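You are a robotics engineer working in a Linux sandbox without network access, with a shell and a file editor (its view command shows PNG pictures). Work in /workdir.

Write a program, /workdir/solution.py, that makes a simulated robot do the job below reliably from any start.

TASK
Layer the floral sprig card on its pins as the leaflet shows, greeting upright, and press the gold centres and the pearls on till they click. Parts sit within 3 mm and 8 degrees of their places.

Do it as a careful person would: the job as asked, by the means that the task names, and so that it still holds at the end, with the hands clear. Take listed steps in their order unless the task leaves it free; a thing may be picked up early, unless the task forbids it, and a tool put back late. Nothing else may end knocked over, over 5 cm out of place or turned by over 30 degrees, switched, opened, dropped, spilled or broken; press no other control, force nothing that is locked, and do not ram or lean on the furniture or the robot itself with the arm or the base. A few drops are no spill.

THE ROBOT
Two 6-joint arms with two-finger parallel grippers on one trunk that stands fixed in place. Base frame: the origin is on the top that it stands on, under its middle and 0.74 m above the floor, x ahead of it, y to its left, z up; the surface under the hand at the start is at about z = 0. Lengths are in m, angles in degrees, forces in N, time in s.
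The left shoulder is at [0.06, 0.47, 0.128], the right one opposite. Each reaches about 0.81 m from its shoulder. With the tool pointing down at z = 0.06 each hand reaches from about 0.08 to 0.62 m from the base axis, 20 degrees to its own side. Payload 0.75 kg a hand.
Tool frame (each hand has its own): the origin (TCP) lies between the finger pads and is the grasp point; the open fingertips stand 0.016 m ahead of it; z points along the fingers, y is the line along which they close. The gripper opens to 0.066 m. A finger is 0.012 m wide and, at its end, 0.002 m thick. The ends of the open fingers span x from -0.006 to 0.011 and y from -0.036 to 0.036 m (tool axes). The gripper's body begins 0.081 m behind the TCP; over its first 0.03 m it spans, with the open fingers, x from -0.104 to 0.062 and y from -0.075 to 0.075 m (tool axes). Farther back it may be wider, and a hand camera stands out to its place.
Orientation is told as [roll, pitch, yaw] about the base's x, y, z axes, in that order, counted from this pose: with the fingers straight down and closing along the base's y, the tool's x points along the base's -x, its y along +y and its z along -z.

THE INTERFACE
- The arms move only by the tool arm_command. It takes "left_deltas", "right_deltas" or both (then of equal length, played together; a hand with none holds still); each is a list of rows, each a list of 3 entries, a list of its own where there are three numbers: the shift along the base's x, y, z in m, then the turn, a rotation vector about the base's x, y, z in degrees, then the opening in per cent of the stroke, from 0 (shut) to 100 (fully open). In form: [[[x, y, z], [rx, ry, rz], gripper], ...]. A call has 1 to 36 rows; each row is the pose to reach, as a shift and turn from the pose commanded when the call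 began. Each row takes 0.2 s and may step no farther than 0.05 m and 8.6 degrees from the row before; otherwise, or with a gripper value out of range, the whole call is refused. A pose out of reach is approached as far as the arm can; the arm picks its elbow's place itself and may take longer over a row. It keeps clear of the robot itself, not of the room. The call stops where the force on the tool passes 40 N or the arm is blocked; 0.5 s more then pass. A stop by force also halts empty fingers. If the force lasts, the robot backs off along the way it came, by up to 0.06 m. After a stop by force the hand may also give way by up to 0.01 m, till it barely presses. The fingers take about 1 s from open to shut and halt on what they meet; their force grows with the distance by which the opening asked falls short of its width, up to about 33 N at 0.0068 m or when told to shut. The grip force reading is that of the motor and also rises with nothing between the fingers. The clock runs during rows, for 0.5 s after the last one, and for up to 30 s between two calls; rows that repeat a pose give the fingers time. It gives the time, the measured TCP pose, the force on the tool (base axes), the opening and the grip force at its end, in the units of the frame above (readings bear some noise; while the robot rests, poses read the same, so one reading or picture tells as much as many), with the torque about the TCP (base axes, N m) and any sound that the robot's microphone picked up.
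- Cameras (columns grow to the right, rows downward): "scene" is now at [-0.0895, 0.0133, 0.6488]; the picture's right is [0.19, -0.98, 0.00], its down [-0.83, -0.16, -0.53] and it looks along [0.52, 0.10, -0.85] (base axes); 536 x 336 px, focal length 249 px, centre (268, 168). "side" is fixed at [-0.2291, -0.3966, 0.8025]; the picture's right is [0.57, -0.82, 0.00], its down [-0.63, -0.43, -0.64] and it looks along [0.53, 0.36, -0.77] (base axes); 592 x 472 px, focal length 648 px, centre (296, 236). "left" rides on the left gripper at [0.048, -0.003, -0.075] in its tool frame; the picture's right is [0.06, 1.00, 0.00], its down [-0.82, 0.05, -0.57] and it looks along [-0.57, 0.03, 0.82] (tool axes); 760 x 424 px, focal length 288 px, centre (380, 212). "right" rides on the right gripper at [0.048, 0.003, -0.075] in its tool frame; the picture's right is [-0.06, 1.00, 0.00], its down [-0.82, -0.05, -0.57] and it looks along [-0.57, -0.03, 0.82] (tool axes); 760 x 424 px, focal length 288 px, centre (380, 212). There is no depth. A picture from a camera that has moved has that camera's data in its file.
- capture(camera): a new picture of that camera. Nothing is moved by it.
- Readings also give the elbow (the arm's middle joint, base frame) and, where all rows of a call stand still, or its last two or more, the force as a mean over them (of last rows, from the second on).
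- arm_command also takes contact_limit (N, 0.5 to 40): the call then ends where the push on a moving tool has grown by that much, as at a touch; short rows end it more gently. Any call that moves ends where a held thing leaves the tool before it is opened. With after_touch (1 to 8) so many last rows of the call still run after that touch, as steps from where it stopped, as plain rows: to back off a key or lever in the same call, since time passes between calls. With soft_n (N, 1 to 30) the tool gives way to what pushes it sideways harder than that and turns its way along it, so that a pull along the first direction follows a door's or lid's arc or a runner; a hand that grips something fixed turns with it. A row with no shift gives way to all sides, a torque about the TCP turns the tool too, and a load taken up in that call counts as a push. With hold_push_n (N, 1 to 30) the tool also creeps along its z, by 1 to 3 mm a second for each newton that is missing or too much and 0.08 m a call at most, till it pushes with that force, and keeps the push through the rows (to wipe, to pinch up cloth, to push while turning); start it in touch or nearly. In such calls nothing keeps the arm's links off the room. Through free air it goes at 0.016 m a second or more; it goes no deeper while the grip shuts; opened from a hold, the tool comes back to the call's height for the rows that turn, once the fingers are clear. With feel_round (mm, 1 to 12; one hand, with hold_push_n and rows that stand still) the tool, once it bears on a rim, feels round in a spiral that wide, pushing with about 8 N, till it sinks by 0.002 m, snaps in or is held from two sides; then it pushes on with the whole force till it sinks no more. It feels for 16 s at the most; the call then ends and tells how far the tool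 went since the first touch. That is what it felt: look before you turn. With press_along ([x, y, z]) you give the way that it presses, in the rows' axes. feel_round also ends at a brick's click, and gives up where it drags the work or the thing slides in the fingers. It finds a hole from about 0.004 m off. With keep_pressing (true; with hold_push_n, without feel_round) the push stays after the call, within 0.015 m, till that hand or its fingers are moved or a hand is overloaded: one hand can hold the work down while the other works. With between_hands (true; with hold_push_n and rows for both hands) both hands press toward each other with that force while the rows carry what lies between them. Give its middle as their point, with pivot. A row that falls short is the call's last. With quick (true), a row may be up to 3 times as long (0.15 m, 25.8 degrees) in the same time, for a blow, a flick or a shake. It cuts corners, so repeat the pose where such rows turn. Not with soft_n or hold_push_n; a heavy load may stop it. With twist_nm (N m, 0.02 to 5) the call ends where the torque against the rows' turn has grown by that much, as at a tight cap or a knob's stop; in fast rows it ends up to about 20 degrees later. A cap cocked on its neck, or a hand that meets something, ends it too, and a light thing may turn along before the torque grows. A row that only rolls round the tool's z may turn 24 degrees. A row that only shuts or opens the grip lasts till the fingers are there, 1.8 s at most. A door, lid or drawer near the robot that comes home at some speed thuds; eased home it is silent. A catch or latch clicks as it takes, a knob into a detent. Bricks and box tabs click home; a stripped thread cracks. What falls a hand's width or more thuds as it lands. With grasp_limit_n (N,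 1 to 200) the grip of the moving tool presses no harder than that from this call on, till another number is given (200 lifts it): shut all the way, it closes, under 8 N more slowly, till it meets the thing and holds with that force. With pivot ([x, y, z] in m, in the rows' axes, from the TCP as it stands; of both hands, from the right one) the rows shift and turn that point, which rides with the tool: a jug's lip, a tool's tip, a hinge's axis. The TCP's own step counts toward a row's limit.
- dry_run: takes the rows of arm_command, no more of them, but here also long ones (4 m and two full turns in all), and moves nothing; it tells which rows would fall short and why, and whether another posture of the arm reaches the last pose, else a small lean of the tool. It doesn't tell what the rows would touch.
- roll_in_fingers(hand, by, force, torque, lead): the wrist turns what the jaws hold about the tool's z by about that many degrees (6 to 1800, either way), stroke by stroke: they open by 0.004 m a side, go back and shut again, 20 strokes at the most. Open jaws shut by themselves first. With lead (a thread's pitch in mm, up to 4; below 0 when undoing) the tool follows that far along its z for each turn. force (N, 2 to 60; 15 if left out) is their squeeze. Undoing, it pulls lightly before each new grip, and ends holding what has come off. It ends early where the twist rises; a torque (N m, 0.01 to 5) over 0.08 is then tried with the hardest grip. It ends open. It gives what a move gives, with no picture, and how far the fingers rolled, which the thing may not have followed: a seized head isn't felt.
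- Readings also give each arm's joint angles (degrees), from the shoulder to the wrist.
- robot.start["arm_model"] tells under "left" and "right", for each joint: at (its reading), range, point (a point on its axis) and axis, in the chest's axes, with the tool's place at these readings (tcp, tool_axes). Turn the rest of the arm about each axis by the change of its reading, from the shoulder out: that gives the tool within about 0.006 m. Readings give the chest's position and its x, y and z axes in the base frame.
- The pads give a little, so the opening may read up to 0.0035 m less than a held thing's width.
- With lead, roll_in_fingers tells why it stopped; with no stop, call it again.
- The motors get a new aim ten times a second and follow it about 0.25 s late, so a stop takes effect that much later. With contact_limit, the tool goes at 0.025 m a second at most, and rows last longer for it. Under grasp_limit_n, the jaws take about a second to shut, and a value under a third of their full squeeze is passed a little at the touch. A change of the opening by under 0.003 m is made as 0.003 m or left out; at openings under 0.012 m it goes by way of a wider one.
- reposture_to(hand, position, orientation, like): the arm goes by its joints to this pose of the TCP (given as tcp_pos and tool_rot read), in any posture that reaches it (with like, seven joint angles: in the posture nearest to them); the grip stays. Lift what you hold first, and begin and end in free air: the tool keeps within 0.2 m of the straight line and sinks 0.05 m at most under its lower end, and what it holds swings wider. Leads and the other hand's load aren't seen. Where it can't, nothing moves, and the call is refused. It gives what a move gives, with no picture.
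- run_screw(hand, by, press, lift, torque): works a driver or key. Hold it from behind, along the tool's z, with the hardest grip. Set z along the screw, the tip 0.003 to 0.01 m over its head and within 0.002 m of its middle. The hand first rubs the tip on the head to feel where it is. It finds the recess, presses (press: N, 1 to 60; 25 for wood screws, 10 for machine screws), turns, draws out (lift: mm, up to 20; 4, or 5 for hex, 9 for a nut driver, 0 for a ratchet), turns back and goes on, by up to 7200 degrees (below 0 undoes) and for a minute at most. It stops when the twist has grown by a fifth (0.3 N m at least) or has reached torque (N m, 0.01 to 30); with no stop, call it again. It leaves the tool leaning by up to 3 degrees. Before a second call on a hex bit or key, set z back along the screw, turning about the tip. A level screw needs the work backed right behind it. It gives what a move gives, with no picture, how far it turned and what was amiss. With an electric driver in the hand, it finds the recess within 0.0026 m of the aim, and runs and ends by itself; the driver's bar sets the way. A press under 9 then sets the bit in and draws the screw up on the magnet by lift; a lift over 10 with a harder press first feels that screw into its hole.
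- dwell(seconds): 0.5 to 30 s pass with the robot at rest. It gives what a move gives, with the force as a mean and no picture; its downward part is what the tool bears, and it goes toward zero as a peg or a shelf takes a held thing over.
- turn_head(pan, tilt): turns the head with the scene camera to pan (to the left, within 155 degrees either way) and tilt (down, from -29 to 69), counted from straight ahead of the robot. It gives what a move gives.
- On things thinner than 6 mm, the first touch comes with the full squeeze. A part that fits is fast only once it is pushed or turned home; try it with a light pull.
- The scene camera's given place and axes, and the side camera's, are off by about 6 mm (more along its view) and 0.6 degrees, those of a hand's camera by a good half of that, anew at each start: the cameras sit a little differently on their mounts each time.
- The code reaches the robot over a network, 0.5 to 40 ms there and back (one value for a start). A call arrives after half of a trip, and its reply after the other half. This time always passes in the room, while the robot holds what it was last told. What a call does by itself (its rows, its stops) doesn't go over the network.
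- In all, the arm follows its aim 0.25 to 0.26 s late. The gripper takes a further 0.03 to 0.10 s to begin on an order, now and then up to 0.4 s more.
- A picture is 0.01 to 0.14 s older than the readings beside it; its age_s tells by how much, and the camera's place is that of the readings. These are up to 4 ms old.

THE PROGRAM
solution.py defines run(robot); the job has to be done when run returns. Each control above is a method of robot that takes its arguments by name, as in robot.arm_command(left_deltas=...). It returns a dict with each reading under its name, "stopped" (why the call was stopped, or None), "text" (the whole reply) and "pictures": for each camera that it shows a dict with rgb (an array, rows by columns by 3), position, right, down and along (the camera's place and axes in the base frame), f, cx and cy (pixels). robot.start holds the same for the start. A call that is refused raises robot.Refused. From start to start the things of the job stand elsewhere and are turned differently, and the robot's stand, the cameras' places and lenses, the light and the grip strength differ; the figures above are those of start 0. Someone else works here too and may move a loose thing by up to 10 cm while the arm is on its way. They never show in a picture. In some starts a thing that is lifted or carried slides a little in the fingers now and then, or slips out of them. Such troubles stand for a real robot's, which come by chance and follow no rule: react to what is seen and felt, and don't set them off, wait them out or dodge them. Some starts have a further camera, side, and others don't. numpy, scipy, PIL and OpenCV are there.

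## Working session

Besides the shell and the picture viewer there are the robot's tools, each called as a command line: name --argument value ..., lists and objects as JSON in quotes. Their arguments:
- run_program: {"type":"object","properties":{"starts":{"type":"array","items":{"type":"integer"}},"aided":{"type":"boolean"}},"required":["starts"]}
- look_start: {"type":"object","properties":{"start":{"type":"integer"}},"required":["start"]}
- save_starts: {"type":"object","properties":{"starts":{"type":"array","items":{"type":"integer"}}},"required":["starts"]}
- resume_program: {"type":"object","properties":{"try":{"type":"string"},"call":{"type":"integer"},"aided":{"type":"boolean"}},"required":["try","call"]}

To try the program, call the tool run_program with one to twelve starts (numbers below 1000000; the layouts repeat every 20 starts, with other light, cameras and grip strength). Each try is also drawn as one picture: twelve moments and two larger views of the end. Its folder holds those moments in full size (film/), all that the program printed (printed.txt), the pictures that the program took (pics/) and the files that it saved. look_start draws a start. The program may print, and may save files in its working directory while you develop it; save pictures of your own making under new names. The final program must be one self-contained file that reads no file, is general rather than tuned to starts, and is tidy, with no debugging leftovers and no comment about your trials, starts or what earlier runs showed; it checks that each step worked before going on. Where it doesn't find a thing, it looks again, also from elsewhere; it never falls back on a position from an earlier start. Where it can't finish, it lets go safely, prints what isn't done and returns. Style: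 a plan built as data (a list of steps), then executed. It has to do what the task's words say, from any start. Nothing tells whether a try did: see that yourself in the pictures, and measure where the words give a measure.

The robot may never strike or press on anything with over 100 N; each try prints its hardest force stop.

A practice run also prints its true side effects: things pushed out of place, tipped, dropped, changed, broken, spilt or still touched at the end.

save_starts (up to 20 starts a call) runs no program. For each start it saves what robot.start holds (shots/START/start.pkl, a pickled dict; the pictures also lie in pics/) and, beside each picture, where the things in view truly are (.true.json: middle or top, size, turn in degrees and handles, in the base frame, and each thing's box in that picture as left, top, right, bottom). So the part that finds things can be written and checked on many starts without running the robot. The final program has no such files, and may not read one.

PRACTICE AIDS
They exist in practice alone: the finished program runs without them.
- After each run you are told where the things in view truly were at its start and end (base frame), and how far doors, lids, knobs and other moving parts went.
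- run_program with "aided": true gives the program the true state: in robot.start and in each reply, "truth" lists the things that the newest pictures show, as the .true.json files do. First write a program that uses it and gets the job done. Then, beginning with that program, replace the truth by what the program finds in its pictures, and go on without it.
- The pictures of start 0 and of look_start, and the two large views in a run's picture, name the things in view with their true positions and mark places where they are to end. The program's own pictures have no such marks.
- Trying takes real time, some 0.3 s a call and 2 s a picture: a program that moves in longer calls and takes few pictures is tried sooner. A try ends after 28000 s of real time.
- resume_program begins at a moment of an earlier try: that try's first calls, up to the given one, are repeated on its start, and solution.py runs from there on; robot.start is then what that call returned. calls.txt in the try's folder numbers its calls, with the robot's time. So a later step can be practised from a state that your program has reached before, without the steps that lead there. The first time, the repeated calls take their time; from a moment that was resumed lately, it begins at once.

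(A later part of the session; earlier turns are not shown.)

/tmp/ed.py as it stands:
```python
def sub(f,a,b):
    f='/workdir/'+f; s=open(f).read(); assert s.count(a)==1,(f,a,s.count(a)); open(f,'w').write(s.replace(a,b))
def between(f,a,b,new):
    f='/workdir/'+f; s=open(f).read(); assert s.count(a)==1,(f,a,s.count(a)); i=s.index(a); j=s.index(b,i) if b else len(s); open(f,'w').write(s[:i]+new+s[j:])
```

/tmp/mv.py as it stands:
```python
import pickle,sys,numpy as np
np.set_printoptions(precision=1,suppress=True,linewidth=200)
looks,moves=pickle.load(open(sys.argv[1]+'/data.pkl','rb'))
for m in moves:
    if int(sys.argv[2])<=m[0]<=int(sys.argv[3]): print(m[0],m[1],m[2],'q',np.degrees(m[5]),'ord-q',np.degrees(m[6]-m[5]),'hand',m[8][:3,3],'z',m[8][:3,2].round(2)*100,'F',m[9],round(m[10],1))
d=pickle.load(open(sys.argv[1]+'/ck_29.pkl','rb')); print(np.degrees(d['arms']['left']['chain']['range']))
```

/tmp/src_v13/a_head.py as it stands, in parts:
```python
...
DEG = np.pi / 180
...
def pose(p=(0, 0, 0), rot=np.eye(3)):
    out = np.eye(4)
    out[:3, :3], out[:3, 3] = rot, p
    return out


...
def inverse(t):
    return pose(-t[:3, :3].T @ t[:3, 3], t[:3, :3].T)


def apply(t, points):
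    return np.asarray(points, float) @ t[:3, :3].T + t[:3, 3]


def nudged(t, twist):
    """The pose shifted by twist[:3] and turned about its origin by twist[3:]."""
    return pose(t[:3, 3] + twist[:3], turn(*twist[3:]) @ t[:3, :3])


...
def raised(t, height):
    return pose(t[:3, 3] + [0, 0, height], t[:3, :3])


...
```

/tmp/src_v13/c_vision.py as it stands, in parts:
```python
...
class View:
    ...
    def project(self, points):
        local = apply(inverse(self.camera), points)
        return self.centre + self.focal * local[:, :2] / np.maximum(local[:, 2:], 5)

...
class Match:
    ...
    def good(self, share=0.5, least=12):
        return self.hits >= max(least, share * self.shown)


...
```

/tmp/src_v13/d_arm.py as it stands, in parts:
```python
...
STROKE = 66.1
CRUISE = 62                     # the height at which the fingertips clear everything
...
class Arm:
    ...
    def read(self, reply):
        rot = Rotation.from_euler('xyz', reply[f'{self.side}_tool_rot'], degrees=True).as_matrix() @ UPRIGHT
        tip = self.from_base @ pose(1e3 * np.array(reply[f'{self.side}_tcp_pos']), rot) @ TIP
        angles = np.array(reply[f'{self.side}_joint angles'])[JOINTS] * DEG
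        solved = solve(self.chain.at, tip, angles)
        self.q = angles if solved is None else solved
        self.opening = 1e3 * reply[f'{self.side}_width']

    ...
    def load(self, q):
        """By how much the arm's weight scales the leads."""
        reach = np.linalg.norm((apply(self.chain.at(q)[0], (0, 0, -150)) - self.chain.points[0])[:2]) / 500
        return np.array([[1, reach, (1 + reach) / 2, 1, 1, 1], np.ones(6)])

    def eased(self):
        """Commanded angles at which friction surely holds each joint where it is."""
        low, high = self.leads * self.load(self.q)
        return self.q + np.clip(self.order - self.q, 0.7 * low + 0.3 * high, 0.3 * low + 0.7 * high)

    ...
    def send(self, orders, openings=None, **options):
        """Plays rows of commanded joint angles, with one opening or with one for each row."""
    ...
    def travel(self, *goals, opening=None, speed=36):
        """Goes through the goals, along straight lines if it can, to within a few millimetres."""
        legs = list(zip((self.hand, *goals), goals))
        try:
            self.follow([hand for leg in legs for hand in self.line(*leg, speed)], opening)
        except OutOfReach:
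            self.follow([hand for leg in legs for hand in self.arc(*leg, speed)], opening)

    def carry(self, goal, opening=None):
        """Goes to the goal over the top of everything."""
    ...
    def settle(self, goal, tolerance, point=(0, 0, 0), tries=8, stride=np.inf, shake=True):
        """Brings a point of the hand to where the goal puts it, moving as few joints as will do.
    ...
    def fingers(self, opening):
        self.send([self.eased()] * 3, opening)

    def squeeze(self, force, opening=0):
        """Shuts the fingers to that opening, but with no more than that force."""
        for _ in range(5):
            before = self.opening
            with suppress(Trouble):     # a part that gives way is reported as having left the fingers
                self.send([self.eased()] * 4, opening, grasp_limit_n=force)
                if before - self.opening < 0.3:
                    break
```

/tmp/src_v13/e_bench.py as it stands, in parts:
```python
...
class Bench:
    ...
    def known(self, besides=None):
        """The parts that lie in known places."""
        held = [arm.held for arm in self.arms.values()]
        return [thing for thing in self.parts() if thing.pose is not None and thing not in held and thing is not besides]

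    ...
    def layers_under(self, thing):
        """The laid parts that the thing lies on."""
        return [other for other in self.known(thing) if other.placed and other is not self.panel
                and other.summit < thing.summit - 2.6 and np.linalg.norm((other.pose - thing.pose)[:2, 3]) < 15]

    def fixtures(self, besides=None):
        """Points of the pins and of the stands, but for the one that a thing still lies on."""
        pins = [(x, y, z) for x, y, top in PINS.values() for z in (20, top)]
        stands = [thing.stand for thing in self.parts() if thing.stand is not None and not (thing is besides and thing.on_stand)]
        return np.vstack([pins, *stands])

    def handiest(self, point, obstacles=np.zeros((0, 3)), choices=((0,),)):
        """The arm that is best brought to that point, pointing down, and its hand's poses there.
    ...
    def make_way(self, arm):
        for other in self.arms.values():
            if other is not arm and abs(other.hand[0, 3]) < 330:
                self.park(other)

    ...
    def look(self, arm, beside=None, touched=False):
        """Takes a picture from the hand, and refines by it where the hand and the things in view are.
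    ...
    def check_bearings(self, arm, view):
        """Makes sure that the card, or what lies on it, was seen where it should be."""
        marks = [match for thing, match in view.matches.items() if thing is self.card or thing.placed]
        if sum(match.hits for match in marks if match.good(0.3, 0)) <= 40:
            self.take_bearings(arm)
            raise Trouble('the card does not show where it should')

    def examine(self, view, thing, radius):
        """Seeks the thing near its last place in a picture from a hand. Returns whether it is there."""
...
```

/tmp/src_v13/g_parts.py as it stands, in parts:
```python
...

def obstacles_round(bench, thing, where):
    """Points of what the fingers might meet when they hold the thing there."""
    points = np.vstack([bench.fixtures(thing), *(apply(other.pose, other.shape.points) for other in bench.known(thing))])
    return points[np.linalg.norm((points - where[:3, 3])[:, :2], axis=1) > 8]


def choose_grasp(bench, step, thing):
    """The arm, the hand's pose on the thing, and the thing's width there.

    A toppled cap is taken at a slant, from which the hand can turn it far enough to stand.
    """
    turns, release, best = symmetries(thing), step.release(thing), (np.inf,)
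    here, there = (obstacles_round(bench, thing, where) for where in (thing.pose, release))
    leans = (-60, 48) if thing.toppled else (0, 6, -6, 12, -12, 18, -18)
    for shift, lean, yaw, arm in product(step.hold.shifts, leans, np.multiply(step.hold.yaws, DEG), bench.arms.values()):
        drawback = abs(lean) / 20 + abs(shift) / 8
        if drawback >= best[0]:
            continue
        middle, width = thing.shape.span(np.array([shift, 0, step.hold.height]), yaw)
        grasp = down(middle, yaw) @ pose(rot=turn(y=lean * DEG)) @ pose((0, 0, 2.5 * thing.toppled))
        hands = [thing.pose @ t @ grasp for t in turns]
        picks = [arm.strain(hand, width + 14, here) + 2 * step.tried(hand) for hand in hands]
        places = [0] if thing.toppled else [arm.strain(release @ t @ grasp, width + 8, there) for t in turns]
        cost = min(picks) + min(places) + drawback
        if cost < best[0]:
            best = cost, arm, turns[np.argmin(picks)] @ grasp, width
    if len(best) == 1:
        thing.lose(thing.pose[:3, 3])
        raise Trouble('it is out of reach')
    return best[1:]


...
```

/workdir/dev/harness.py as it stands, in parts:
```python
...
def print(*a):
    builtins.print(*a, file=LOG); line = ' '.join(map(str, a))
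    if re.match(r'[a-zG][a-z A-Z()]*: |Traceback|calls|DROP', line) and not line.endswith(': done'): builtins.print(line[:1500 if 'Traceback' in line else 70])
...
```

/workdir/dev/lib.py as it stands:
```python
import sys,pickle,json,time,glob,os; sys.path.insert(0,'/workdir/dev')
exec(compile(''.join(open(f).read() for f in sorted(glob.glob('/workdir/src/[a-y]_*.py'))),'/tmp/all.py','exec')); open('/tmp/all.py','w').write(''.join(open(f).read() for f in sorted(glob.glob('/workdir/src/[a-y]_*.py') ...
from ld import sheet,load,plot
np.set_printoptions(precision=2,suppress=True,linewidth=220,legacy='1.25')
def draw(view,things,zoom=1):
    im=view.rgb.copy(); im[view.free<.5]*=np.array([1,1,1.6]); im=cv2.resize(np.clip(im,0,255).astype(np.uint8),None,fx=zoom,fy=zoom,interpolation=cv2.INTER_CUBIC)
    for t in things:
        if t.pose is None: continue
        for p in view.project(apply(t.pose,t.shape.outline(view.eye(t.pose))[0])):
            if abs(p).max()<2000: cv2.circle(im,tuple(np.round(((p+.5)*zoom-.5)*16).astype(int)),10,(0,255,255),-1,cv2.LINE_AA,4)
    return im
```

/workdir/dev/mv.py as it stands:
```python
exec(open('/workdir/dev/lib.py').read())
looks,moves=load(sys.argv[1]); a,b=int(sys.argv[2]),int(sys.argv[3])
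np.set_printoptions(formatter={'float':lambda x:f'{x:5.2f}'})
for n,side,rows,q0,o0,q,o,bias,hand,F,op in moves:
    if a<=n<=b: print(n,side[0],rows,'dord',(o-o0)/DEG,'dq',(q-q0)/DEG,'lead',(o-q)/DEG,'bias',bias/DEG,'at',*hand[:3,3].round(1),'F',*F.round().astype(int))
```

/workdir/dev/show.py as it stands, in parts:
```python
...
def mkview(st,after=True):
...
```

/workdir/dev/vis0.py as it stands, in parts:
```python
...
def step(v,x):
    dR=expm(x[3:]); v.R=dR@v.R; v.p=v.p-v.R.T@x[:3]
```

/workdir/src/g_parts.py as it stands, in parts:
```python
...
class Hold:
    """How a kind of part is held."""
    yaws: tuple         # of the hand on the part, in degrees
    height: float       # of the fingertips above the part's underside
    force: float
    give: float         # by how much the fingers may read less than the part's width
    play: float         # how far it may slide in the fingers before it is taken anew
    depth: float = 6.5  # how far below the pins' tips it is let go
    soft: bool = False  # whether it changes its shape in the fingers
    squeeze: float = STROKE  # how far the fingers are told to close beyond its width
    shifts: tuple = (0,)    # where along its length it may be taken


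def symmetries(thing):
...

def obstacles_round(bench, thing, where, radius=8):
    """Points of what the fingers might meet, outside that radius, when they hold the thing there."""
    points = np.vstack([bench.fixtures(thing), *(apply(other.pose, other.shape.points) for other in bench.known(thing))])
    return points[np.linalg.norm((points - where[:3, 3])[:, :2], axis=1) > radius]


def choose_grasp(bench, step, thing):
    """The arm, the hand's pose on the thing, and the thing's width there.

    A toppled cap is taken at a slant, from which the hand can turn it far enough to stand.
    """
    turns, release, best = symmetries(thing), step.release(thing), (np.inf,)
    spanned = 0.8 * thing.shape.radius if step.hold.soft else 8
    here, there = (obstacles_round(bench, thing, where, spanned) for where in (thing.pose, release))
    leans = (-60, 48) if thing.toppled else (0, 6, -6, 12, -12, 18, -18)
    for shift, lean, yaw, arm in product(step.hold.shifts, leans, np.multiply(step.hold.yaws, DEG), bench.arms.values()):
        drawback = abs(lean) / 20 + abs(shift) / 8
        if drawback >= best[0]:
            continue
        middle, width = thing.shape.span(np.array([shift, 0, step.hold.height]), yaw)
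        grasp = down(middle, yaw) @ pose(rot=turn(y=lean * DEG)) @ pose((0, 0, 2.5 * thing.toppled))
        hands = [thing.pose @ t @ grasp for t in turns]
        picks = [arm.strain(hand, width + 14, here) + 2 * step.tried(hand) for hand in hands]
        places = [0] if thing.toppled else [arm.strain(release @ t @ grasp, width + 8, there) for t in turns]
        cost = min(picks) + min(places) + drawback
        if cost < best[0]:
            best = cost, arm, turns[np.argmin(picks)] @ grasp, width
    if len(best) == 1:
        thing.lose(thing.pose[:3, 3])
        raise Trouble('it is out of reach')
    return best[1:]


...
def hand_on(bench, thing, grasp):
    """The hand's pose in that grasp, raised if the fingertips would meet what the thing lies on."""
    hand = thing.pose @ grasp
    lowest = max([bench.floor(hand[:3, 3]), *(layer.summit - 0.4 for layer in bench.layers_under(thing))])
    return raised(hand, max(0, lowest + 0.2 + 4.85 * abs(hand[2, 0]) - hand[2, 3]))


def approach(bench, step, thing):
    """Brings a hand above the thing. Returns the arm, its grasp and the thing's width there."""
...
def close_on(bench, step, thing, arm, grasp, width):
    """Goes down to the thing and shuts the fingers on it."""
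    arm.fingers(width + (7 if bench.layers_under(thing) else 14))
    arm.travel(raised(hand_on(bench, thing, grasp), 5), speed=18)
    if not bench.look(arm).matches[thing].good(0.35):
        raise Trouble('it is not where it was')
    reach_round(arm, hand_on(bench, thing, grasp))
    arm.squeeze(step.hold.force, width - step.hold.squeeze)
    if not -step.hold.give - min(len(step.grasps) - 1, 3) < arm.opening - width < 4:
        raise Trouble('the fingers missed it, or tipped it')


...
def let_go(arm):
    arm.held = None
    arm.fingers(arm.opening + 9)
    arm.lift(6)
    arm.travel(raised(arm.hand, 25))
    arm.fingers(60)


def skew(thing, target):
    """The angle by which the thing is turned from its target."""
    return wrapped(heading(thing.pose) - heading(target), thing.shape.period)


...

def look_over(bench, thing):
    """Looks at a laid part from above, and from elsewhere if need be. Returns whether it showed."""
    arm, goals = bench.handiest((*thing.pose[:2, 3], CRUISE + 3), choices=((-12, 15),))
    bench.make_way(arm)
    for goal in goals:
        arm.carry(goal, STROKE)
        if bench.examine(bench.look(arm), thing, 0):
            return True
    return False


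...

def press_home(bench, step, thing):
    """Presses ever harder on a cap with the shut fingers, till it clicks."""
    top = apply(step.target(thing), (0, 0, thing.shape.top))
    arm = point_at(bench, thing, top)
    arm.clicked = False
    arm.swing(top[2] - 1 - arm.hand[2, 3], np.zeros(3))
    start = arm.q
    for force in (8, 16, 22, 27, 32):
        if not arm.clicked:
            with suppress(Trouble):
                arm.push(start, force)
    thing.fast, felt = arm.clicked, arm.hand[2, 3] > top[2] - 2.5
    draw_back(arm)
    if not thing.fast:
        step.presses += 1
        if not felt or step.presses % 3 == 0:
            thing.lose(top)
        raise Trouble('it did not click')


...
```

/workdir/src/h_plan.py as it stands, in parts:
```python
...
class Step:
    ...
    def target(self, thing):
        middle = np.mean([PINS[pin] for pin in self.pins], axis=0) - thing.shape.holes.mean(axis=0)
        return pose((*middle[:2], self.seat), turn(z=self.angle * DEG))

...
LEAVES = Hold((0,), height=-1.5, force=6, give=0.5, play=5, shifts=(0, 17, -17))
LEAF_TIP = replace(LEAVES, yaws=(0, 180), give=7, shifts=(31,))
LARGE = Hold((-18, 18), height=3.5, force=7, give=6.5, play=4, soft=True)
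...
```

```bash
cd /workdir; sed -i '$d' /tmp/mv.py; python3 /tmp/mv.py runs/064_start300 636 650 | cut -c1-200; echo;  python3 /tmp/mv.py runs/064_start300 703 722| cut -c1-200; echo; python3 /tmp/mv.py runs/064_start300 731 745| cut -c1-200; echo; python3 /tmp/mv.py runs/064_start300 815 825| cut -c1-200
```

```text
636 left 5 q [71.  26.8 87.7 -1.3 64.2 43.8] ord-q [-0.  -0.3 -0.   0.1 -0.2 -0.1] hand [-43.2   5.6  28.3] z [   1.    1. -100.] F [ 1.2 -0.3  4.7] 49.9
638 left 5 q [71.  27.4 87.7 -1.5 64.1 43.7] ord-q [-0.  -0.3 -0.3 -0.1  0.   0.1] hand [-43.7   6.6  23.2] z [   1.    2. -100.] F [-4.9 -2.2  2. ] 49.9
640 left 4 q [71.  27.4 87.3 -1.7 64.4 43.9] ord-q [-0.  -0.7 -0.   0.2 -0.3 -0. ] hand [-42.8   7.5  25.3] z [   1.    2. -100.] F [-0.5 -0.2 -4.5] 36.7
641 left 4 q [71.  27.3 87.2 -1.9 64.5 43.9] ord-q [-0.  -0.7 -0.3  0.2 -0.1 -0.1] hand [-42.4   8.3  26.4] z [   1.    2. -100.] F [1.3 0.8 0.8] 38.6
642 left 12 q [71.  27.3 87.  -1.1 64.2 25.4] ord-q [ 0.2 -0.7  0.  -0.2 -0.5 -0.1] hand [-41.    7.6  27. ] z [   2.    1. -100.] F [ 1.8  1.  -0.5] 38.6
643 left 3 q [71.  27.3 86.5 -1.1 64.5 25.1] ord-q [ 0.  -0.8  0.1 -0.2 -0.4  0.3] hand [-39.4   7.7  29.2] z [   2.    1. -100.] F [-3.8 -1.5 -5. ] 47.6
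644 left 2 q [71.  26.2 86.4 -1.  64.6 25. ] ord-q [ 0.1 -1.2 -0.3 -0.2 -0.1  0.2] hand [-37.1   8.5  39.3] z [   4.    2. -100.] F [ 5.9  1.7 -4.9] 47.6
645 left 2 q [71.  26.1 86.4 -0.8 65.3 24.9] ord-q [ 0.   0.2 -0.4 -0.3  0.   0.1] hand [-39.6   7.   39.5] z [   3.    1. -100.] F [-10.4  -3.8  -1.9] 47.6
646 left 2 q [71.  26.2 86.3 -0.8 65.4 24.9] ord-q [ 0.   0.3 -0.3 -0.1 -0.6  0.1] hand [-39.3   7.1  39.6] z [   3.    1. -100.] F [-7.5 -1.6  0.1] 47.6
647 left 2 q [71.  26.2 86.3 -0.9 65.2 25. ] ord-q [ 0.   0.4 -0.3 -0.1  0.   0.1] hand [-38.8   7.5  39.2] z [   3.    1. -100.] F [-11.6  -3.4  -0.3] 47.6
648 left 2 q [71.  26.3 86.2 -0.9 65.3 25. ] ord-q [ 0.   0.6 -0.3 -0.1  0.   0.1] hand [-38.6   7.6  39.2] z [   3.    1. -100.] F [-4.4 -1.2  3. ] 47.6
649 left 3 q [70.8 24.  83.3 -0.6 69.5 24.7] ord-q [-0.  -1.2 -0.3 -0.   0.   0.1] hand [-35.6   9.   72.3] z [   5.    2. -100.] F [ 1.1 -0.4 -7.1] 47.6
650 left 3 q [70.8 24.  83.3 -0.4 69.5 24.5] ord-q [-0.  -1.  -0.3 -0.2  0.1  0.3] hand [-35.2   8.5  72.8] z [   5.    1. -100.] F [ 4.6  1.1 -4.2] 59.7

703 right 5 q [74.3 41.9 62.4 -4.1 76.9 19. ] ord-q [ 0.1 -2.7  0.1 -0.1 -0.4  0.4] hand [-42.3   4.9  24.6] z [   1.   -1. -100.] F [-5.3  0.5 -5. ] 51.1
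704 right 5 q [74.3 41.9 62.1 -4.5 77.2 19. ] ord-q [ 0.  -2.1  0.3  0.2 -0.7  0.2] hand [-42.3   5.8  26.3] z [   1.   -1. -100.] F [ 0.2 -0.1 -3.7] 51.1
705 right 5 q [74.3 42.2 62.  -4.4 76.9 19. ] ord-q [ 0.  -1.2  0.1  0.1 -0.4  0.2] hand [-43.4   5.8  23.3] z [   1.   -1. -100.] F [11.5 -3.6  0.8] 51.1
707 right 4 q [74.1 42.  62.  -4.  76.8 18.9] ord-q [ 0.1 -1.4 -0.  -0.2 -0.2  0.1] hand [-43.6   6.5  25.2] z [   1.   -1. -100.] F [-4.5  1.2 -7. ] 37.4
708 right 4 q [74.  42.1 61.9 -3.8 76.9 19. ] ord-q [ 0.1 -1.6  0.1 -0.1 -0.3  0. ] hand [-44.1   6.5  25.6] z [   1.   -2. -100.] F [-5.2  1.2 -7.2] 37.4
709 right 11 q [74.  41.9 60.7 -3.8 77.3  2.4] ord-q [ 0.5 -0.7 -0.1 -0.4 -0.2  0.2] hand [-47.9   9.   33. ] z [  -1.   -1. -100.] F [ 1.3 -0.6 -2.8] 37.4
710 right 2 q [73.9 42.  60.6 -2.5 77.8  2.5] ord-q [ 0.2 -0.2  0.  -0.3  0.2  0.2] hand [-48.1   4.7  33.3] z [  -1.   -4. -100.] F [-11.5   3.2   0.9] 37.4
711 right 2 q [73.9 41.9 60.8 -2.7 78.2  2.4] ord-q [ 0.2  0.2 -0.1 -0.6 -0.1  0.2] hand [-45.7   5.1  33.1] z [  -0.   -4. -100.] F [11.3 -3.2 -1.5] 37.4
712 right 2 q [73.9 42.  60.6 -2.8 77.7  2.4] ord-q [ 0.1  0.3  0.  -0.5 -0.4  0.2] hand [-48.2   5.8  33.5] z [  -1.   -3. -100.] F [ 3.6 -1.4  1.6] 37.4
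713 right 2 q [73.8 42.1 60.6 -2.7 78.5  2.4] ord-q [ 0.2  0.4  0.  -0.6 -0.4  0.3] hand [-44.8   5.4  31.9] z [   1.   -4. -100.] F [14.2 -5.3  0.1] 37.4
714 right 3 q [73.8 42.1 60.6 -2.2 78.5  2.4] ord-q [ 0.2 -0.9  0.  -0.4 -0.3  0.2] hand [-45.3   4.1  31.9] z [   0.   -5. -100.] F [-1.3  0.4 -4.4] 46.4
715 right 2 q [73.7 40.4 60.7 -1.6 78.4  2.4] ord-q [ 0.2 -1.3 -0.  -0.6 -0.2  0.3] hand [-48.5   3.6  48. ] z [  -3.   -5. -100.] F [-5.8  1.  -5.7] 46.4
716 right 2 q [73.6 40.4 60.5 -1.3 78.8  2.4] ord-q [ 0.2  0.3  0.1 -0.7  0.   0.2] hand [-47.3   3.2  48.5] z [  -3.   -5. -100.] F [ 2.6 -2.   0.4] 46.4
717 right 2 q [73.6 40.5 60.6 -1.4 78.9  2.6] ord-q [ 0.1  0.4 -0.  -0.4  0.1  0.1] hand [-46.5   3.1  47.4] z [  -2.   -5. -100.] F [-6.9  2.9  3.3] 46.4
718 right 2 q [73.6 40.6 60.6 -1.4 78.9  2.5] ord-q [ 0.1  0.5 -0.  -0.4 -0.3  0.1] hand [-46.3   3.3  46.4] z [  -2.   -5. -100.] F [ 9.1 -3.5  1.5] 46.4
719 right 2 q [73.5 40.5 60.7 -1.3 78.6  2.5] ord-q [ 0.2  0.7 -0.1 -0.5  0.1  0.2] hand [-47.1   3.9  46.5] z [  -3.   -5. -100.] F [ 1.4 -0.5  2.3] 46.4
720 right 3 q [73.5 38.6 56.4 -1.2 82.9  2.6] ord-q [ 0.1 -1.5  0.5 -0.2 -0.4  0.5] hand [-51.7   4.5  86.5] z [  -6.   -4. -100.] F [-1.1 -0.2 -6.2] 46.4
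721 right 3 q [73.6 38.7 56.  -1.  83.1  3. ] ord-q [ 0.1 -1.5  0.6 -0.1 -0.6 -0.1] hand [-52.9   4.1  88.4] z [  -6.   -5. -100.] F [-8.9  3.4 -1.7] 60.5

731 left 5 q [71.5 27.7 87.2 -0.8 64.6 -5.5] ord-q [-0.  -0.4 -0.4 -0.1  0.2  0.1] hand [-42.2   3.1  22.8] z [   0.    0. -100.] F [-1.5 -0.4  2.4] 49.9
732 left 5 q [71.5 27.7 87.1 -1.  64.6 -5.7] ord-q [ 0.  -2.1 -0.3 -0.   0.1  0.2] hand [-42.    4.1  23.9] z [   0.    1. -100.] F [11.   3.3 -4.1] 49.9
733 left 5 q [71.5 27.6 86.9 -1.1 65.2 -5.6] ord-q [-0.  -1.5 -0.2 -0.  -0.2  0.2] hand [-43.2   3.6  24.8] z [  -0.    0. -100.] F [-1.1 -0.4 -3.1] 49.9
735 left 4 q [71.5 27.6 86.8 -1.1 65.2 -5.6] ord-q [-0.  -0.8 -0.2 -0.  -0.  -0. ] hand [-42.1   3.6  25.9] z [  -0.    1. -100.] F [ 8.4  2.8 -3.2] 37.4
736 left 4 q [71.5 27.5 86.8 -1.  65.1 -5.6] ord-q [-0.  -0.8 -0.4 -0.   0.1  0.1] hand [-42.    3.7  26.2] z [   0.    1. -100.] F [ 2.3  0.6 -3.7] 37.4
737 left 9 q [71.6 27.5 85.8 -1.1 65.6  6.7] ord-q [-0.3 -0.2 -0.3 -0.1 -0.1  0. ] hand [-38.3   4.1  31. ] z [   1.    1. -100.] F [-7.8 -2.8 -3.7] 37.8
738 left 2 q [71.7 27.5 85.8 -1.5 66.2  6.9] ord-q [-0.2  0.3 -0.3 -0.2  0.2 -0.2] hand [-40.1   3.7  31.4] z [  -0.    1. -100.] F [-8.9 -2.8 -0.3] 37.1
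739 left 2 q [71.9 27.6 85.6 -2.1 66.6  7.2] ord-q [-0.3  0.5 -0.2  0.1  0.  -0.2] hand [-40.8   3.8  31.5] z [  -1.    2. -100.] F [-9.  -2.6  1.8] 37.1
740 left 2 q [72.1 27.6 85.7 -2.7 66.5  7.5] ord-q [-0.3  0.7 -0.4  0.1  0.1 -0.3] hand [-41.    4.   30.5] z [  -1.    3. -100.] F [-6.8 -2.4  2.9] 37.1
741 left 2 q [72.2 27.8 85.7 -2.8 66.5  7.8] ord-q [-0.2  0.7 -0.3  0.2  0.  -0.2] hand [-41.    3.5  29.6] z [  -2.    3. -100.] F [-5.5 -1.9  3.1] 37.1
742 left 3 q [72.2 27.9 85.5 -2.7 66.8  7.7] ord-q [-0.1 -0.4 -0.1  0.  -0.2  0.1] hand [-40.7   3.5  30.1] z [  -2.    3. -100.] F [-7.3 -2.2 -4.5] 46.0
743 left 2 q [72.2 26.4 85.3 -2.9 66.5  7.8] ord-q [-0.1 -1.  -0.2  0.2  0.  -0. ] hand [-37.2   5.   42.6] z [   1.    4. -100.] F [ 9.1  3.  -3.2] 46.0
744 left 2 q [72.2 26.6 85.2 -2.8 67.3  7.8] ord-q [-0.1  0.6 -0.2  0.   0.3  0.1] hand [-39.8   4.2  41.5] z [  -0.    4. -100.] F [-9.7 -3.5 -0.4] 46.0
745 left 2 q [72.2 26.9 85.1 -2.8 67.5  7.7] ord-q [-0.1  0.4 -0.2 -0.  -0.1  0.1] hand [-40.1   3.9  39.4] z [  -1.    3. -100.] F [-9.9 -2.9  0.3] 46.0

816 right 5 q [67.2 36.2 74.  -2.  68.8 52.6] ord-q [ 0.  -0.4 -0.4 -0.1  0.3  0.1] hand [-5.8 50.3 18.6] z [  -4.   -3. -100.] F [-3.2  2.8  3.6] 20.7
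817 right 4 q [67.2 36.3 74.  -2.1 69.1 52.7] ord-q [ 0.1 -0.9 -0.4  0.2 -0.1 -0.1] hand [-4.2 50.2 17.9] z [  -3.   -3. -100.] F [ 0.7 -0.6  0. ] 13.7
818 right 4 q [67.1 36.3 73.9 -2.1 69.4 52.8] ord-q [ 0.1 -0.9 -0.4  0.2 -0.1 -0.1] hand [-3.3 50.5 18.2] z [  -3.   -3. -100.] F [ 7.6 -2.9  0.3] 13.7
820 right 3 q [66.3 34.4 76.9 -2.4 67.8 65.6] ord-q [-0.  -0.8 -0.2  0.1  0.1  0.1] hand [ 5.4 55.6 20.1] z [  -3.   -2. -100.] F [-3.4  1.9 -3.9] 8.2
821 right 2 q [66.3 33.4 76.3 -2.4 68.2 65.7] ord-q [-0.  -1.5  0.2  0.1 -0.2  0. ] hand [ 2.1 57.1 31.6] z [  -5.   -1. -100.] F [-0.6  0.3 -7.9] 8.2
822 right 2 q [66.3 32.3 76.  -2.4 69.4 65.6] ord-q [-0.  -1.1 -0.2  0.1  0.6  0.1] hand [ 3.1 56.4 42.9] z [  -6.   -1. -100.] F [-7.   2.8 -5.1] 8.2
823 right 2 q [66.2 32.1 75.5 -2.4 70.4 65.6] ord-q [ 0.  -0.9  0.   0.1  0.2  0.1] hand [ 4.4 55.9 46.7] z [  -5.   -1. -100.] F [ 3.1 -1.4 -5.3] 8.2
824 right 2 q [66.2 32.1 75.5 -2.4 70.3 65.6] ord-q [ 0.  -0.  -0.4  0.1  0.3  0. ] hand [ 3.6 56.3 47.2] z [  -5.   -1. -100.] F [ 8.  -3.7 -3.4] 8.2
825 right 2 q [66.2 32.1 75.3 -2.4 70.9 65.5] ord-q [ 0.   0.1 -0.3  0.1  0.4  0. ] hand [ 4.8 55.7 47.6] z [  -5.   -1. -100.] F [ 7.7 -3.  -2.3] 8.2
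```

```bash
cd /workdir; cat > /tmp/stops.py <<'E'
import pickle,sys,re,glob,numpy as np
np.set_printoptions(precision=1,suppress=True,linewidth=220)
for run in sys.argv[1:]:
    looks,moves=pickle.load(open(run+'/data.pkl','rb'))
    for l in open(run+'/log.txt'):
        m=re.match(r"\s+call (\d+) \[.(stopped in row \d+) \(\w+ hand\): (.{25})",l)
        if not m: continue
        c=int(m[1]); pre=[x for x in moves if x[0]<c][-1]; post=[x for x in moves if x[0]>c][:5]
        if not post: continue
        print(run[-8:],c,m[2][11:],m[3][:18],'| pre lead %.1f z %.1f'%(np.degrees(pre[6]-pre[5])[1],pre[8][2,3]),'| dq at stop',np.degrees(post[0][3]-pre[5])[1:3],'| post lead',np.array([np.degrees(x[6]-x[5])[1] for x in post]),'z',np.array([x[8][2,3] for x in post]),[x[2] for x in post])
E
python3 /tmp/stops.py runs/061_start30[0-7] 2>&1 | cut -c1-220 | head -70
```

```text
start300 217 row 2 the held thing lef | pre lead -0.4 z 24.3 | dq at stop [-0.  0.] | post lead [-0.4 -0.6 -0.8 -0.3 -0.7] z [24.4 31.2 54.3 44.  43.3] [4, 2, 3, 17, 5]
start300 245 row 2 the held thing lef | pre lead -0.4 z 24.7 | dq at stop [ 0. -0.] | post lead [-0.4 -0.4 -0.5 -0.3 -0.5] z [25.2 26.5 32.6 39.  44.1] [4, 3, 2, 2, 2]
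start300 247 row 1 the held thing lef | pre lead -0.4 z 25.2 | dq at stop [-0.3  0.1] | post lead [-0.4 -0.5 -0.3 -0.5 -0.4] z [26.5 32.6 39.  44.1 58.9] [3, 2, 2, 2, 19]
start300 261 row 1 the held thing lef | pre lead -0.7 z 24.6 | dq at stop [-0. -0.] | post lead [-0.4 -0.5 -0.7 -0.5 -0.8] z [24.7 30.5 53.1 45.8 44.9] [4, 2, 3, 24, 5]
start301 247 row 3 the held thing lef | pre lead -0.5 z 24.3 | dq at stop [-0.  0.] | post lead [-0.6 -1.1 -1.1 -1.  -0.6] z [24.3 29.8 32.9 54.3 44.4] [4, 2, 2, 3, 17]
start301 288 row 3 the held thing lef | pre lead -0.4 z 24.0 | dq at stop [ 0. -0.] | post lead [-0.3 -0.6 -0.6 -0.2 -0.8] z [24.1 29.9 52.  44.4 43.3] [4, 2, 3, 18, 5]
start302 214 row 1 the held thing lef | pre lead -0.5 z 23.6 | dq at stop [ 0.  -0.1] | post lead [-0.5 -0.5 -0.9 -1.2  0.1] z [23.7 24.  30.4 52.  91.4] [4, 4, 2, 3, 10]
start302 235 row 4 the held thing lef | pre lead -1.2 z 25.2 | dq at stop [-0.  -0.1] | post lead [-0.5 -0.9 -1.2  0.3 -0.3] z [26.7 33.2 56.3 48.4 43.9] [4, 2, 3, 17, 5]
start302 287 row 2 the held thing lef | pre lead -0.4 z 25.0 | dq at stop [-0.  0.] | post lead [-0.4 -0.5 -0.9 -0.8  0.3] z [25.2 25.4 30.9 35.7 36.2] [4, 4, 2, 2, 2]
start303 200 row 2 the held thing lef | pre lead -0.5 z 23.7 | dq at stop [-0. -0.] | post lead [-0.5 -0.8 -0.7 -0.5 -0.9] z [24.2 31.3 54.9 44.4 43.2] [4, 2, 3, 16, 5]
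start303 238 row 2 the held thing lef | pre lead -0.5 z 24.8 | dq at stop [-0. -0.] | post lead [-0.5 -0.7 -1.  -0.5 -0.4] z [25.1 30.7 52.1 47.4 44.3] [4, 2, 3, 18, 5]
start304 236 row 2 the held thing lef | pre lead -0.7 z 24.5 | dq at stop [-0.  0.] | post lead [-0.7 -1.  -0.9 -0.4 -0.4] z [25.3 32.2 56.4 47.6 43.5] [4, 2, 3, 15, 5]
start304 273 row 3 the held thing lef | pre lead -0.6 z 24.4 | dq at stop [-0.  0.] | post lead [-0.5 -0.7 -0.8 -0.2 -0.4] z [24.6 31.3 54.  46.7 42.1] [4, 2, 3, 17, 5]
start305 212 row 4 the held thing lef | pre lead -0.6 z 24.5 | dq at stop [ 0.  -0.1] | post lead [-0.6 -1.  -0.8 -0.4 -0.9] z [24.8 30.8 55.6 45.  44.6] [4, 2, 3, 16, 5]
start305 241 row 3 the held thing lef | pre lead -0.5 z 23.4 | dq at stop [-0.  0.] | post lead [-0.5 -0.6 -0.9 -0.3 -0.8] z [24.  31.4 54.1 44.5 43.9] [4, 2, 3, 30, 5]
start306 212 row 2 the held thing lef | pre lead -0.5 z 24.0 | dq at stop [0. 0.] | post lead [-0.5 -0.8 -0.7 -0.6 -1. ] z [24.2 30.4 53.3 44.4 42.9] [4, 2, 3, 19, 5]
start306 255 row 2 the held thing lef | pre lead -0.5 z 24.5 | dq at stop [ 0. -0.] | post lead [-0.5 -0.8 -0.7 -0.8 -0.5] z [24.7 29.3 33.9 55.9 46.3] [4, 2, 2, 3, 17]
start307 227 row 3 the held thing lef | pre lead -0.5 z 24.7 | dq at stop [ 0. -0.] | post lead [-0.5 -1.  -1.2 -0.6 -0.9] z [24.7 30.2 52.5 44.  43.3] [4, 2, 3, 18, 5]
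start307 257 row 3 the held thing lef | pre lead -0.5 z 24.3 | dq at stop [ 0. -0.] | post lead [-0.5 -0.5 -0.7 -0.9 -0.4] z [24.5 24.7 31.2 52.6 46.1] [4, 4, 2, 3, 19]
start307 294 row 10 the held thing lef | pre lead -1.4 z 51.5 | dq at stop [  9.9 -18.8] | post lead [-1.8 -0.6 -1.5 -0.2 -0.6] z [ 86.   86.8  88.   87.4 129.9] [5, 7, 10, 6, 31]
start307 685 row 6 the force on the t | pre lead -0.4 z 61.4 | dq at stop [-0.8  2.6] | post lead [-1.9 -0.4 -0.1 -0.5 -0.7] z [60.8 44.3 76.2 76.  43.4] [36, 21, 29, 7, 27]
```

```bash
cd /workdir; sed -n '175,224p' runs/064_start300/log.txt | grep -v "CHECKPOINT\|PLACED" | cut -c1-170; grep -n "examine large pink" runs/064_start300/log.txt | cut -c1-110 | sed -n '10,24p'; python3 dev/show.py 064_start300 37 38 46 47 48 86 cols=2
```

```text
 grasp leaves 2 left at [ 1.8 20.4 19. ] yaw -116 lean 6 width 13.9
  look 37 call 837 l at [16. 50. 52.] innov [0.08 1.1  0.85] hits 499 / 833
   examine leaves 2 True 19 21 moved [-0.1  0.1  0. ] to [ 1.8 20.6 19. ] [ 1.7  0.4 63.9]
  look 38 call 840 l at [16. 49. 22.] innov [ 0.07 -0.03  0.3 ] hits 388 / 811
review of leaves (orange pin): it is not where it was
  TROUBLE truth []
  settle True xy [0.  0.2 0.4 1.2 0.5 0.4 0.8] z [22.7 19.9 14.6 12.1  7.5  3.8 -1.4] rot [-0.6  1.5 -0. ] F [14.  5. -4.]
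  look 39 call 850 l at [11. 30. 65.] innov [0.63 0.07 0.04] hits 755 / 1101
   examine leaves 2 True 46 51 moved [-0.   0.  -0.2] to [ 1.9 20.6 18.6] [ 2.  -0.1 64.3]
REVIEW leo True est -17.7 true -18.0 {'lep': 11.0, 'leo': -18.0, 'ley': 0.4, 'lap': 0.0, 'lao': -15.0, 'lay': 16.0, 'smp': -1.0, 'smo': -15.0, 'smy': 10.0}
 grasp leaves 2 left at [ 1.9 20.6 18.6] yaw -116 lean 6 width 13.9
  look 40 call 852 l at [16. 49. 52.] innov [-0.13 -0.08 -0.14] hits 502 / 848
   examine leaves 2 True 19 21 moved [-0.1  0.1 -0. ] to [ 1.8 20.7 18.7] [ 2.1  0.  63.9]
  look 41 call 855 l at [16. 49. 23.] innov [-0.14  0.05 -0.03] hits 384 / 802
review of leaves (orange pin): it is not where it was
  TROUBLE truth []
  settle True xy [0.  0.5 0.6 0.3 0.5 0.5] z [21.1 17.6 12.4  7.2  5.3  0.8] rot [-0.6  1.4 -0.1] F [14.  5. -4.]
  look 42 call 865 l at [10. 29. 66.] innov [-0.04  0.22 -0.26] hits 777 / 1112
   examine leaves 2 True 47 52 moved [-0.   0.  -0.2] to [ 1.9 20.5 18.5] [ 2.  -0.5 64.3]
REVIEW leo True est -17.6 true -18.0 {'lep': 11.0, 'leo': -18.0, 'ley': 0.4, 'lap': 0.0, 'lao': -15.0, 'lay': 16.0, 'smp': -1.0, 'smo': -15.0, 'smy': 10.0}
 grasp leaves 2 left at [ 1.9 20.5 18.5] yaw -116 lean 6 width 13.9
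  look 43 call 867 l at [15. 49. 52.] innov [ 0.12 -0.17  0.2 ] hits 509 / 843
   examine leaves 2 True 19 21 moved [-0.1  0.1  0. ] to [ 1.9 20.7 18.6] [ 2.  -0.1 64. ]
  look 44 call 870 l at [17. 49. 22.] innov [-0.11  0.02  0.02] hits 390 / 792
review of leaves (orange pin): it is not where it was
  TROUBLE truth []
  settle True xy [0.  1.4 1.  0.8 0.3 0.8] z [22.7 18.2 12.4  9.3  5.5  1.6] rot [-0.4  1.2 -0.1] F [11.  4. -4.]
  look 45 call 880 l at [10. 28. 64.] innov [-0.06  0.06  0.07] hits 775 / 1116
   examine leaves 2 True 46 51 moved [ 0.  -0.  -0.6] to [ 1.9 20.5 18.5] [ 2.3 -0.2 64.3]
REVIEW leo True est -17.7 true -18.0 {'lep': 11.0, 'leo': -18.0, 'ley': 0.4, 'lap': 0.0, 'lao': -15.0, 'lay': 16.0, 'smp': -1.0, 'smo': -15.0, 'smy': 10.0}
 grasp leaves 2 left at [ 1.9 20.5 18.5] yaw -116 lean 0 width 13.9
  look 46 call 882 l at [-11.  -6.  52.] innov [ 0.13  0.31 -0.27] hits 958 / 1325
   examine leaves 2 True 41 49 moved [ 0.   0.1 -0. ] to [ 2.1 20.7 18.5] [ 1.9 -0.3 64.4]
  look 47 call 885 l at [-9. -7. 23.] innov [ 0.05 -0.08  0.18] hits 625 / 1014
  settle False xy [2.6 2.6] z [-6.4 -5.2] rot [-0.3  0.2 -0.1] F [-1. -1. 11.]
  settle False xy [2.6 2.5] z [-5.2 -4. ] rot [-0.5 -0.2  0.1] F [-11.  -4.   9.]
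review of leaves (orange pin): something is in the way
  TROUBLE truth []
  settle True xy [0.  0.1 0.  0.7 1.  1.  0.7 0.7] z [22.6 20.7 19.3 16.2 13.2  9.9  4.2  1.3] rot [-0.3  1.2 -0.2] F [10.  3. -4.]
  look 48 call 899 l at [13. 23. 65.] innov [ 0.32  0.16 -0.07] hits 714 / 1136
   examine leaves 2 True 46 53 moved [-0.  -0.1 -0.2] to [ 1.8 20.5 18.5] [ 2.8 -0.9 64.5]
REVIEW leo True est -17.4 true -18.0 {'lep': 8.0, 'leo': -18.0, 'ley': 0.4, 'lap': -4.0, 'lao': -15.0, 'lay': 16.0, 'smp': -7.0, 'smo': -15.0, 'smy': 10.0}
140:   examine large pink True 108 112 moved [-0. -0.  0.] to [-43.3   5.2  20.3] [-0.3  0.7  6.1]
148:   examine large pink True 109 111 moved [-0.1 -0.3  0.1] to [-43.4   4.6  20.7] [-0.  -0.  -0.1]
399:   examine large pink True 105 114 moved [ 0.3  0.5 -2.5] to [-41.8   5.3  17.6] [  0.8  -1.7 -13.9]
403:   examine large pink True 105 110 moved [ 0.1 -0.1  0.3] to [-42.1   5.   18.4] [ -0.5  -1.9 -13.4]
411:   examine large pink True 109 110 moved [-0.5 -0.6 -0.6] to [-42.8   4.5  17.9] [-1.1 -1.4  5.1]
415:   examine large pink True 108 111 moved [-0.1  0.1  0.1] to [-42.2   5.   18.2] [ 1.  -0.   4.9]
423:   examine large pink True 108 110 moved [-0.1  0.1 -0.3] to [-42.3   5.2  17.9] [ 0.7  0.4 -1.4]
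```

View /workdir/v/s.png

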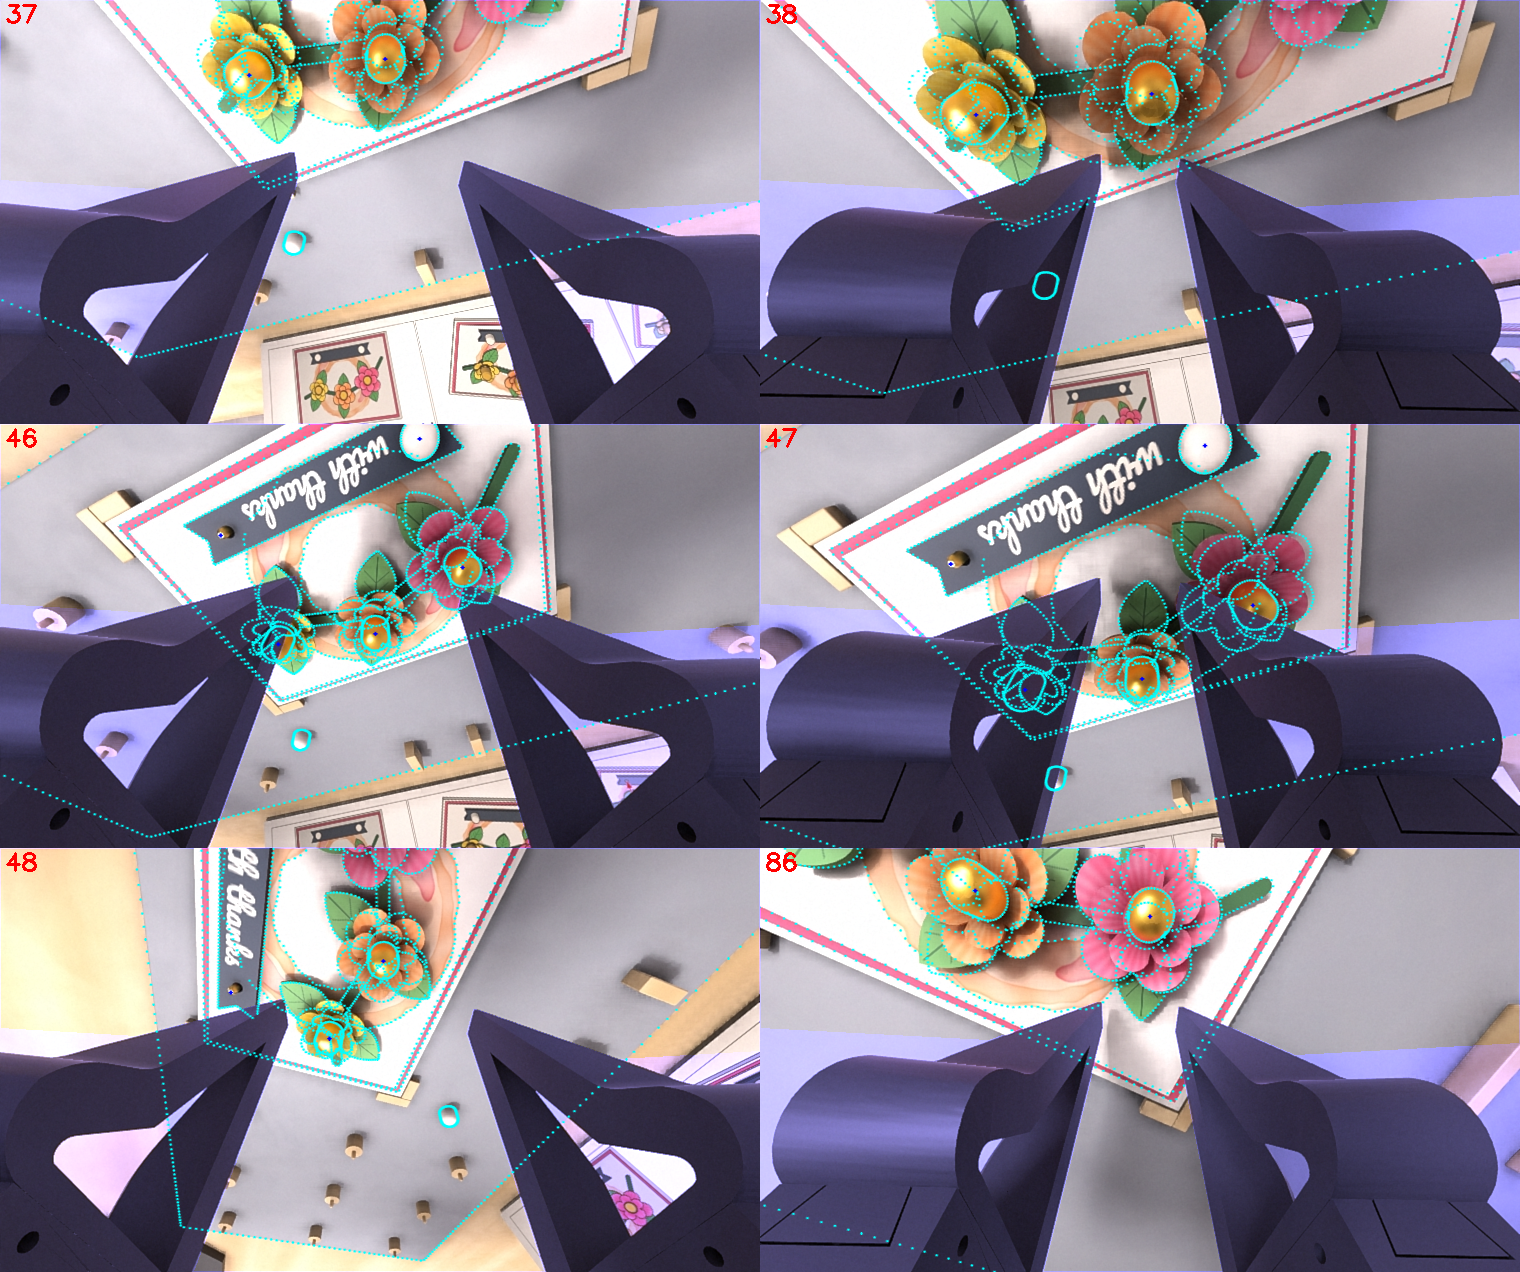

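```bash
cd /workdir; python3 - <<'E'
exec(open('/tmp/ed.py').read())
f='src/g_parts.py'
between(f,'def obstacles_round(','def choose_grasp(','''def obstacles_round(bench, thing, where):
    """Points of what the fingers might meet when they hold the thing there, but for what shares a pin with it."""
    others = [other for other in bench.known(thing) if not thing.placed or np.hypot(*(other.pose - where)[:2, 3]) > 5]
    points = np.vstack([bench.fixtures(thing), *(apply(other.pose, other.shape.points) for other in others)])
    return points[np.linalg.norm((points - where[:3, 3])[:, :2], axis=1) > 8]


''')
sub(f,'''    spanned = 0.8 * thing.shape.radius if step.hold.soft else 8
    here, there = (obstacles_round(bench, thing, where, spanned) for where in (thing.pose, release))
    leans = (-60, 48) if thing.toppled else (0, 6, -6, 12, -12, 18, -18)
''','''    here, there = (obstacles_round(bench, thing, where) for where in (thing.pose, release))
    leans = (-60, 48) if thing.toppled else step.hold.leans
''')
sub(f,'''    shifts: tuple = (0,)    # where along its length it may be taken
''','''    shifts: tuple = (0,)    # where along its length it may be taken
    leans: tuple = (0, 6, -6, 12, -12, 18, -18)     # of the hand, in degrees
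''')
sub(f,'''    arm.fingers(width + (7 if bench.layers_under(thing) else 14))
    arm.travel(raised(hand_on(bench, thing, grasp), 5), speed=18)
    if not bench.look(arm).matches[thing].good(0.35):''','''    arm.fingers(width + (7 if thing.placed or bench.layers_under(thing) else 14))
    arm.travel(raised(hand_on(bench, thing, grasp), 5), speed=18)
    if not bench.look(arm).matches[thing].good(0.35, 0 if thing.placed else 12):''')
between(f,'def look_over(','def press_home(','''def askew(bench, step, thing):
    """Whether a laid part is turned from its place. If it seems so, or does not show, it is looked at from elsewhere too."""
    arm, goals = bench.handiest((*thing.pose[:2, 3], CRUISE + 3), choices=((-12, 15),))
    bench.make_way(arm)
    for goal in goals:
        arm.carry(goal, STROKE)
        seen = bench.examine(bench.look(arm), thing, 0)
        turned = abs(skew(thing, step.target(thing))) > 6.5 * DEG
        if seen and not turned:
            break
    return turned


def turn_back(bench, step, thing):
    """Turns a laid part round its pin to its angle."""
    arm, grasp, width = approach(bench, step, thing)
    bench.check_bearings(arm, bench.look(arm))
    close_on(bench, step, thing, arm, grasp, width)
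    angle = -skew(thing, step.target(thing))
    turned = nudged(thing.pose, np.r_[0, 0, 0, 0, 0, angle])
    goal, thing.pose = turned @ inverse(thing.pose) @ arm.hand, turned
    arm.settle(goal, (1, 1.5, 4, 1.5), tries=4 + int(abs(angle) / (3 * DEG)), shake=False)
    let_go(arm)


def straighten(bench, step, thing):
    """Makes sure that a part on a single pin has not been knocked askew since it was laid."""
    while askew(bench, step, thing):
        if len(step.grasps) == 3:
            return print(f'{step}: it stays askew')
        turn_back(bench, step, thing)


''')
sub('src/h_plan.py',"LEAF_TIP = replace(LEAVES, yaws=(0, 180), give=7, shifts=(31,))","LEAF_TIP = replace(LEAVES, yaws=(180,), give=3, squeeze=2, shifts=(30.5,), leans=(0,))")
sub('src/d_arm.py','''            before = self.opening
            with suppress(Trouble):     # a part that gives way is reported as having left the fingers
                self.send([self.eased()] * 4, opening, grasp_limit_n=force)
                if before - self.opening < 0.3:
                    break
''','''            before, order = self.opening, self.eased()
            with suppress(Trouble):     # a part that gives way is reported as having left the fingers
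                self.send([order] * 4, opening, grasp_limit_n=force)
                if before - self.opening < 0.3:
                    break
            self.order = order          # which leaves the motors' aim as it was
''')
E
python3 dev/lint.py; grep -n -B3 "REVIEW smy" runs/064_start300/log.txt | grep "look\|exam\|REV" | cut -c1-130
cat > /tmp/sy.py <<'E'
exec(open('/workdir/dev/show.py').read().split("if __name__")[0])
looks,moves=load('064_start300'); ims=[]
for k in map(int,sys.argv[1:]):
    v,T=mkview(looks[k]); t=T['small yellow']; c=v.project(t.pose[None,:3,3]+[0,0,8])[0].astype(int); z=4
    for th in ([],[t]):
        im=draw(v,th,z)[max(0,(c[1]-55)*z):(c[1]+55)*z,(c[0]-55)*z:(c[0]+55)*z]; ims.append(cv2.resize(im,(440,440)))
cv2.imwrite('v/sy.png',np.vstack([np.hstack(ims[::2]),np.hstack(ims[1::2])])[...,::-1]); print('ok')
E
```

```text
undefined self in top
unused globals {'LEAF_TIP'}
unused attrs set()
unknown attrs set()
lines 2077 long []
43-  look 8 call 631 r at [33. 11. 65.] innov [ 0.04  0.03 -0.02] hits 1237 / 1413
44-   examine small yellow True 40 64 moved [ 0.2 -0.1  1.4] to [46.2  7.7 26.1] [ 0.   1.3 -0.2]
45:REVIEW smy True est -0.2 true 0.0 {'lep': 0.0, 'leo': 1.0, 'ley': 0.4, 'lap': 1.0, 'lao': 0.0, 'lay': 0.0, 'smp': 2.0, 'smo': -
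301-  look 65 call 1006 r at [34. 10. 64.] innov [0.05 0.01 0.11] hits 1139 / 1429
302-   examine small yellow True 36 65 moved [ 0.4 -0.1  0.4] to [46.6  7.6 26.5] [ 0.1  2.2 17.7]
303:REVIEW smy True est 17.7 true -8.0 {'lep': 7.0, 'leo': -17.0, 'ley': 0.4, 'lap': -4.0, 'lao': 1.0, 'lay': 0.0, 'smp': -7.0, 's
312-  look 68 call 1022 r at [35.  7. 65.] innov [-0.21 -0.11 -0.36] hits 1088 / 1428
313-   examine small yellow True 37 64 moved [-0.4  0.2  0.4] to [45.8  8.5 26.2] [ 2.4  0.4 68.9]
314:REVIEW smy True est -3.1 true -2.0 {'lep': 7.0, 'leo': -17.0, 'ley': 2.4, 'lap': -4.0, 'lao': 1.0, 'lay': 2.0, 'smp': -7.0, 's
559-  look 122 call 1356 r at [33. 12. 65.] innov [0.14 0.12 0.04] hits 951 / 1421
560-   examine small yellow True 30 65 moved [-0.1  0.2 -0.2] to [45.8  9.  26.1] [ 2.4  1.4 68. ]
561:REVIEW smy True est -4.1 true -17.0 {'lep': 11.0, 'leo': -2.0, 'ley': -2.6, 'lap': -1.0, 'lao': -10.0, 'lay': 0.0, 'smp': -1.0
```

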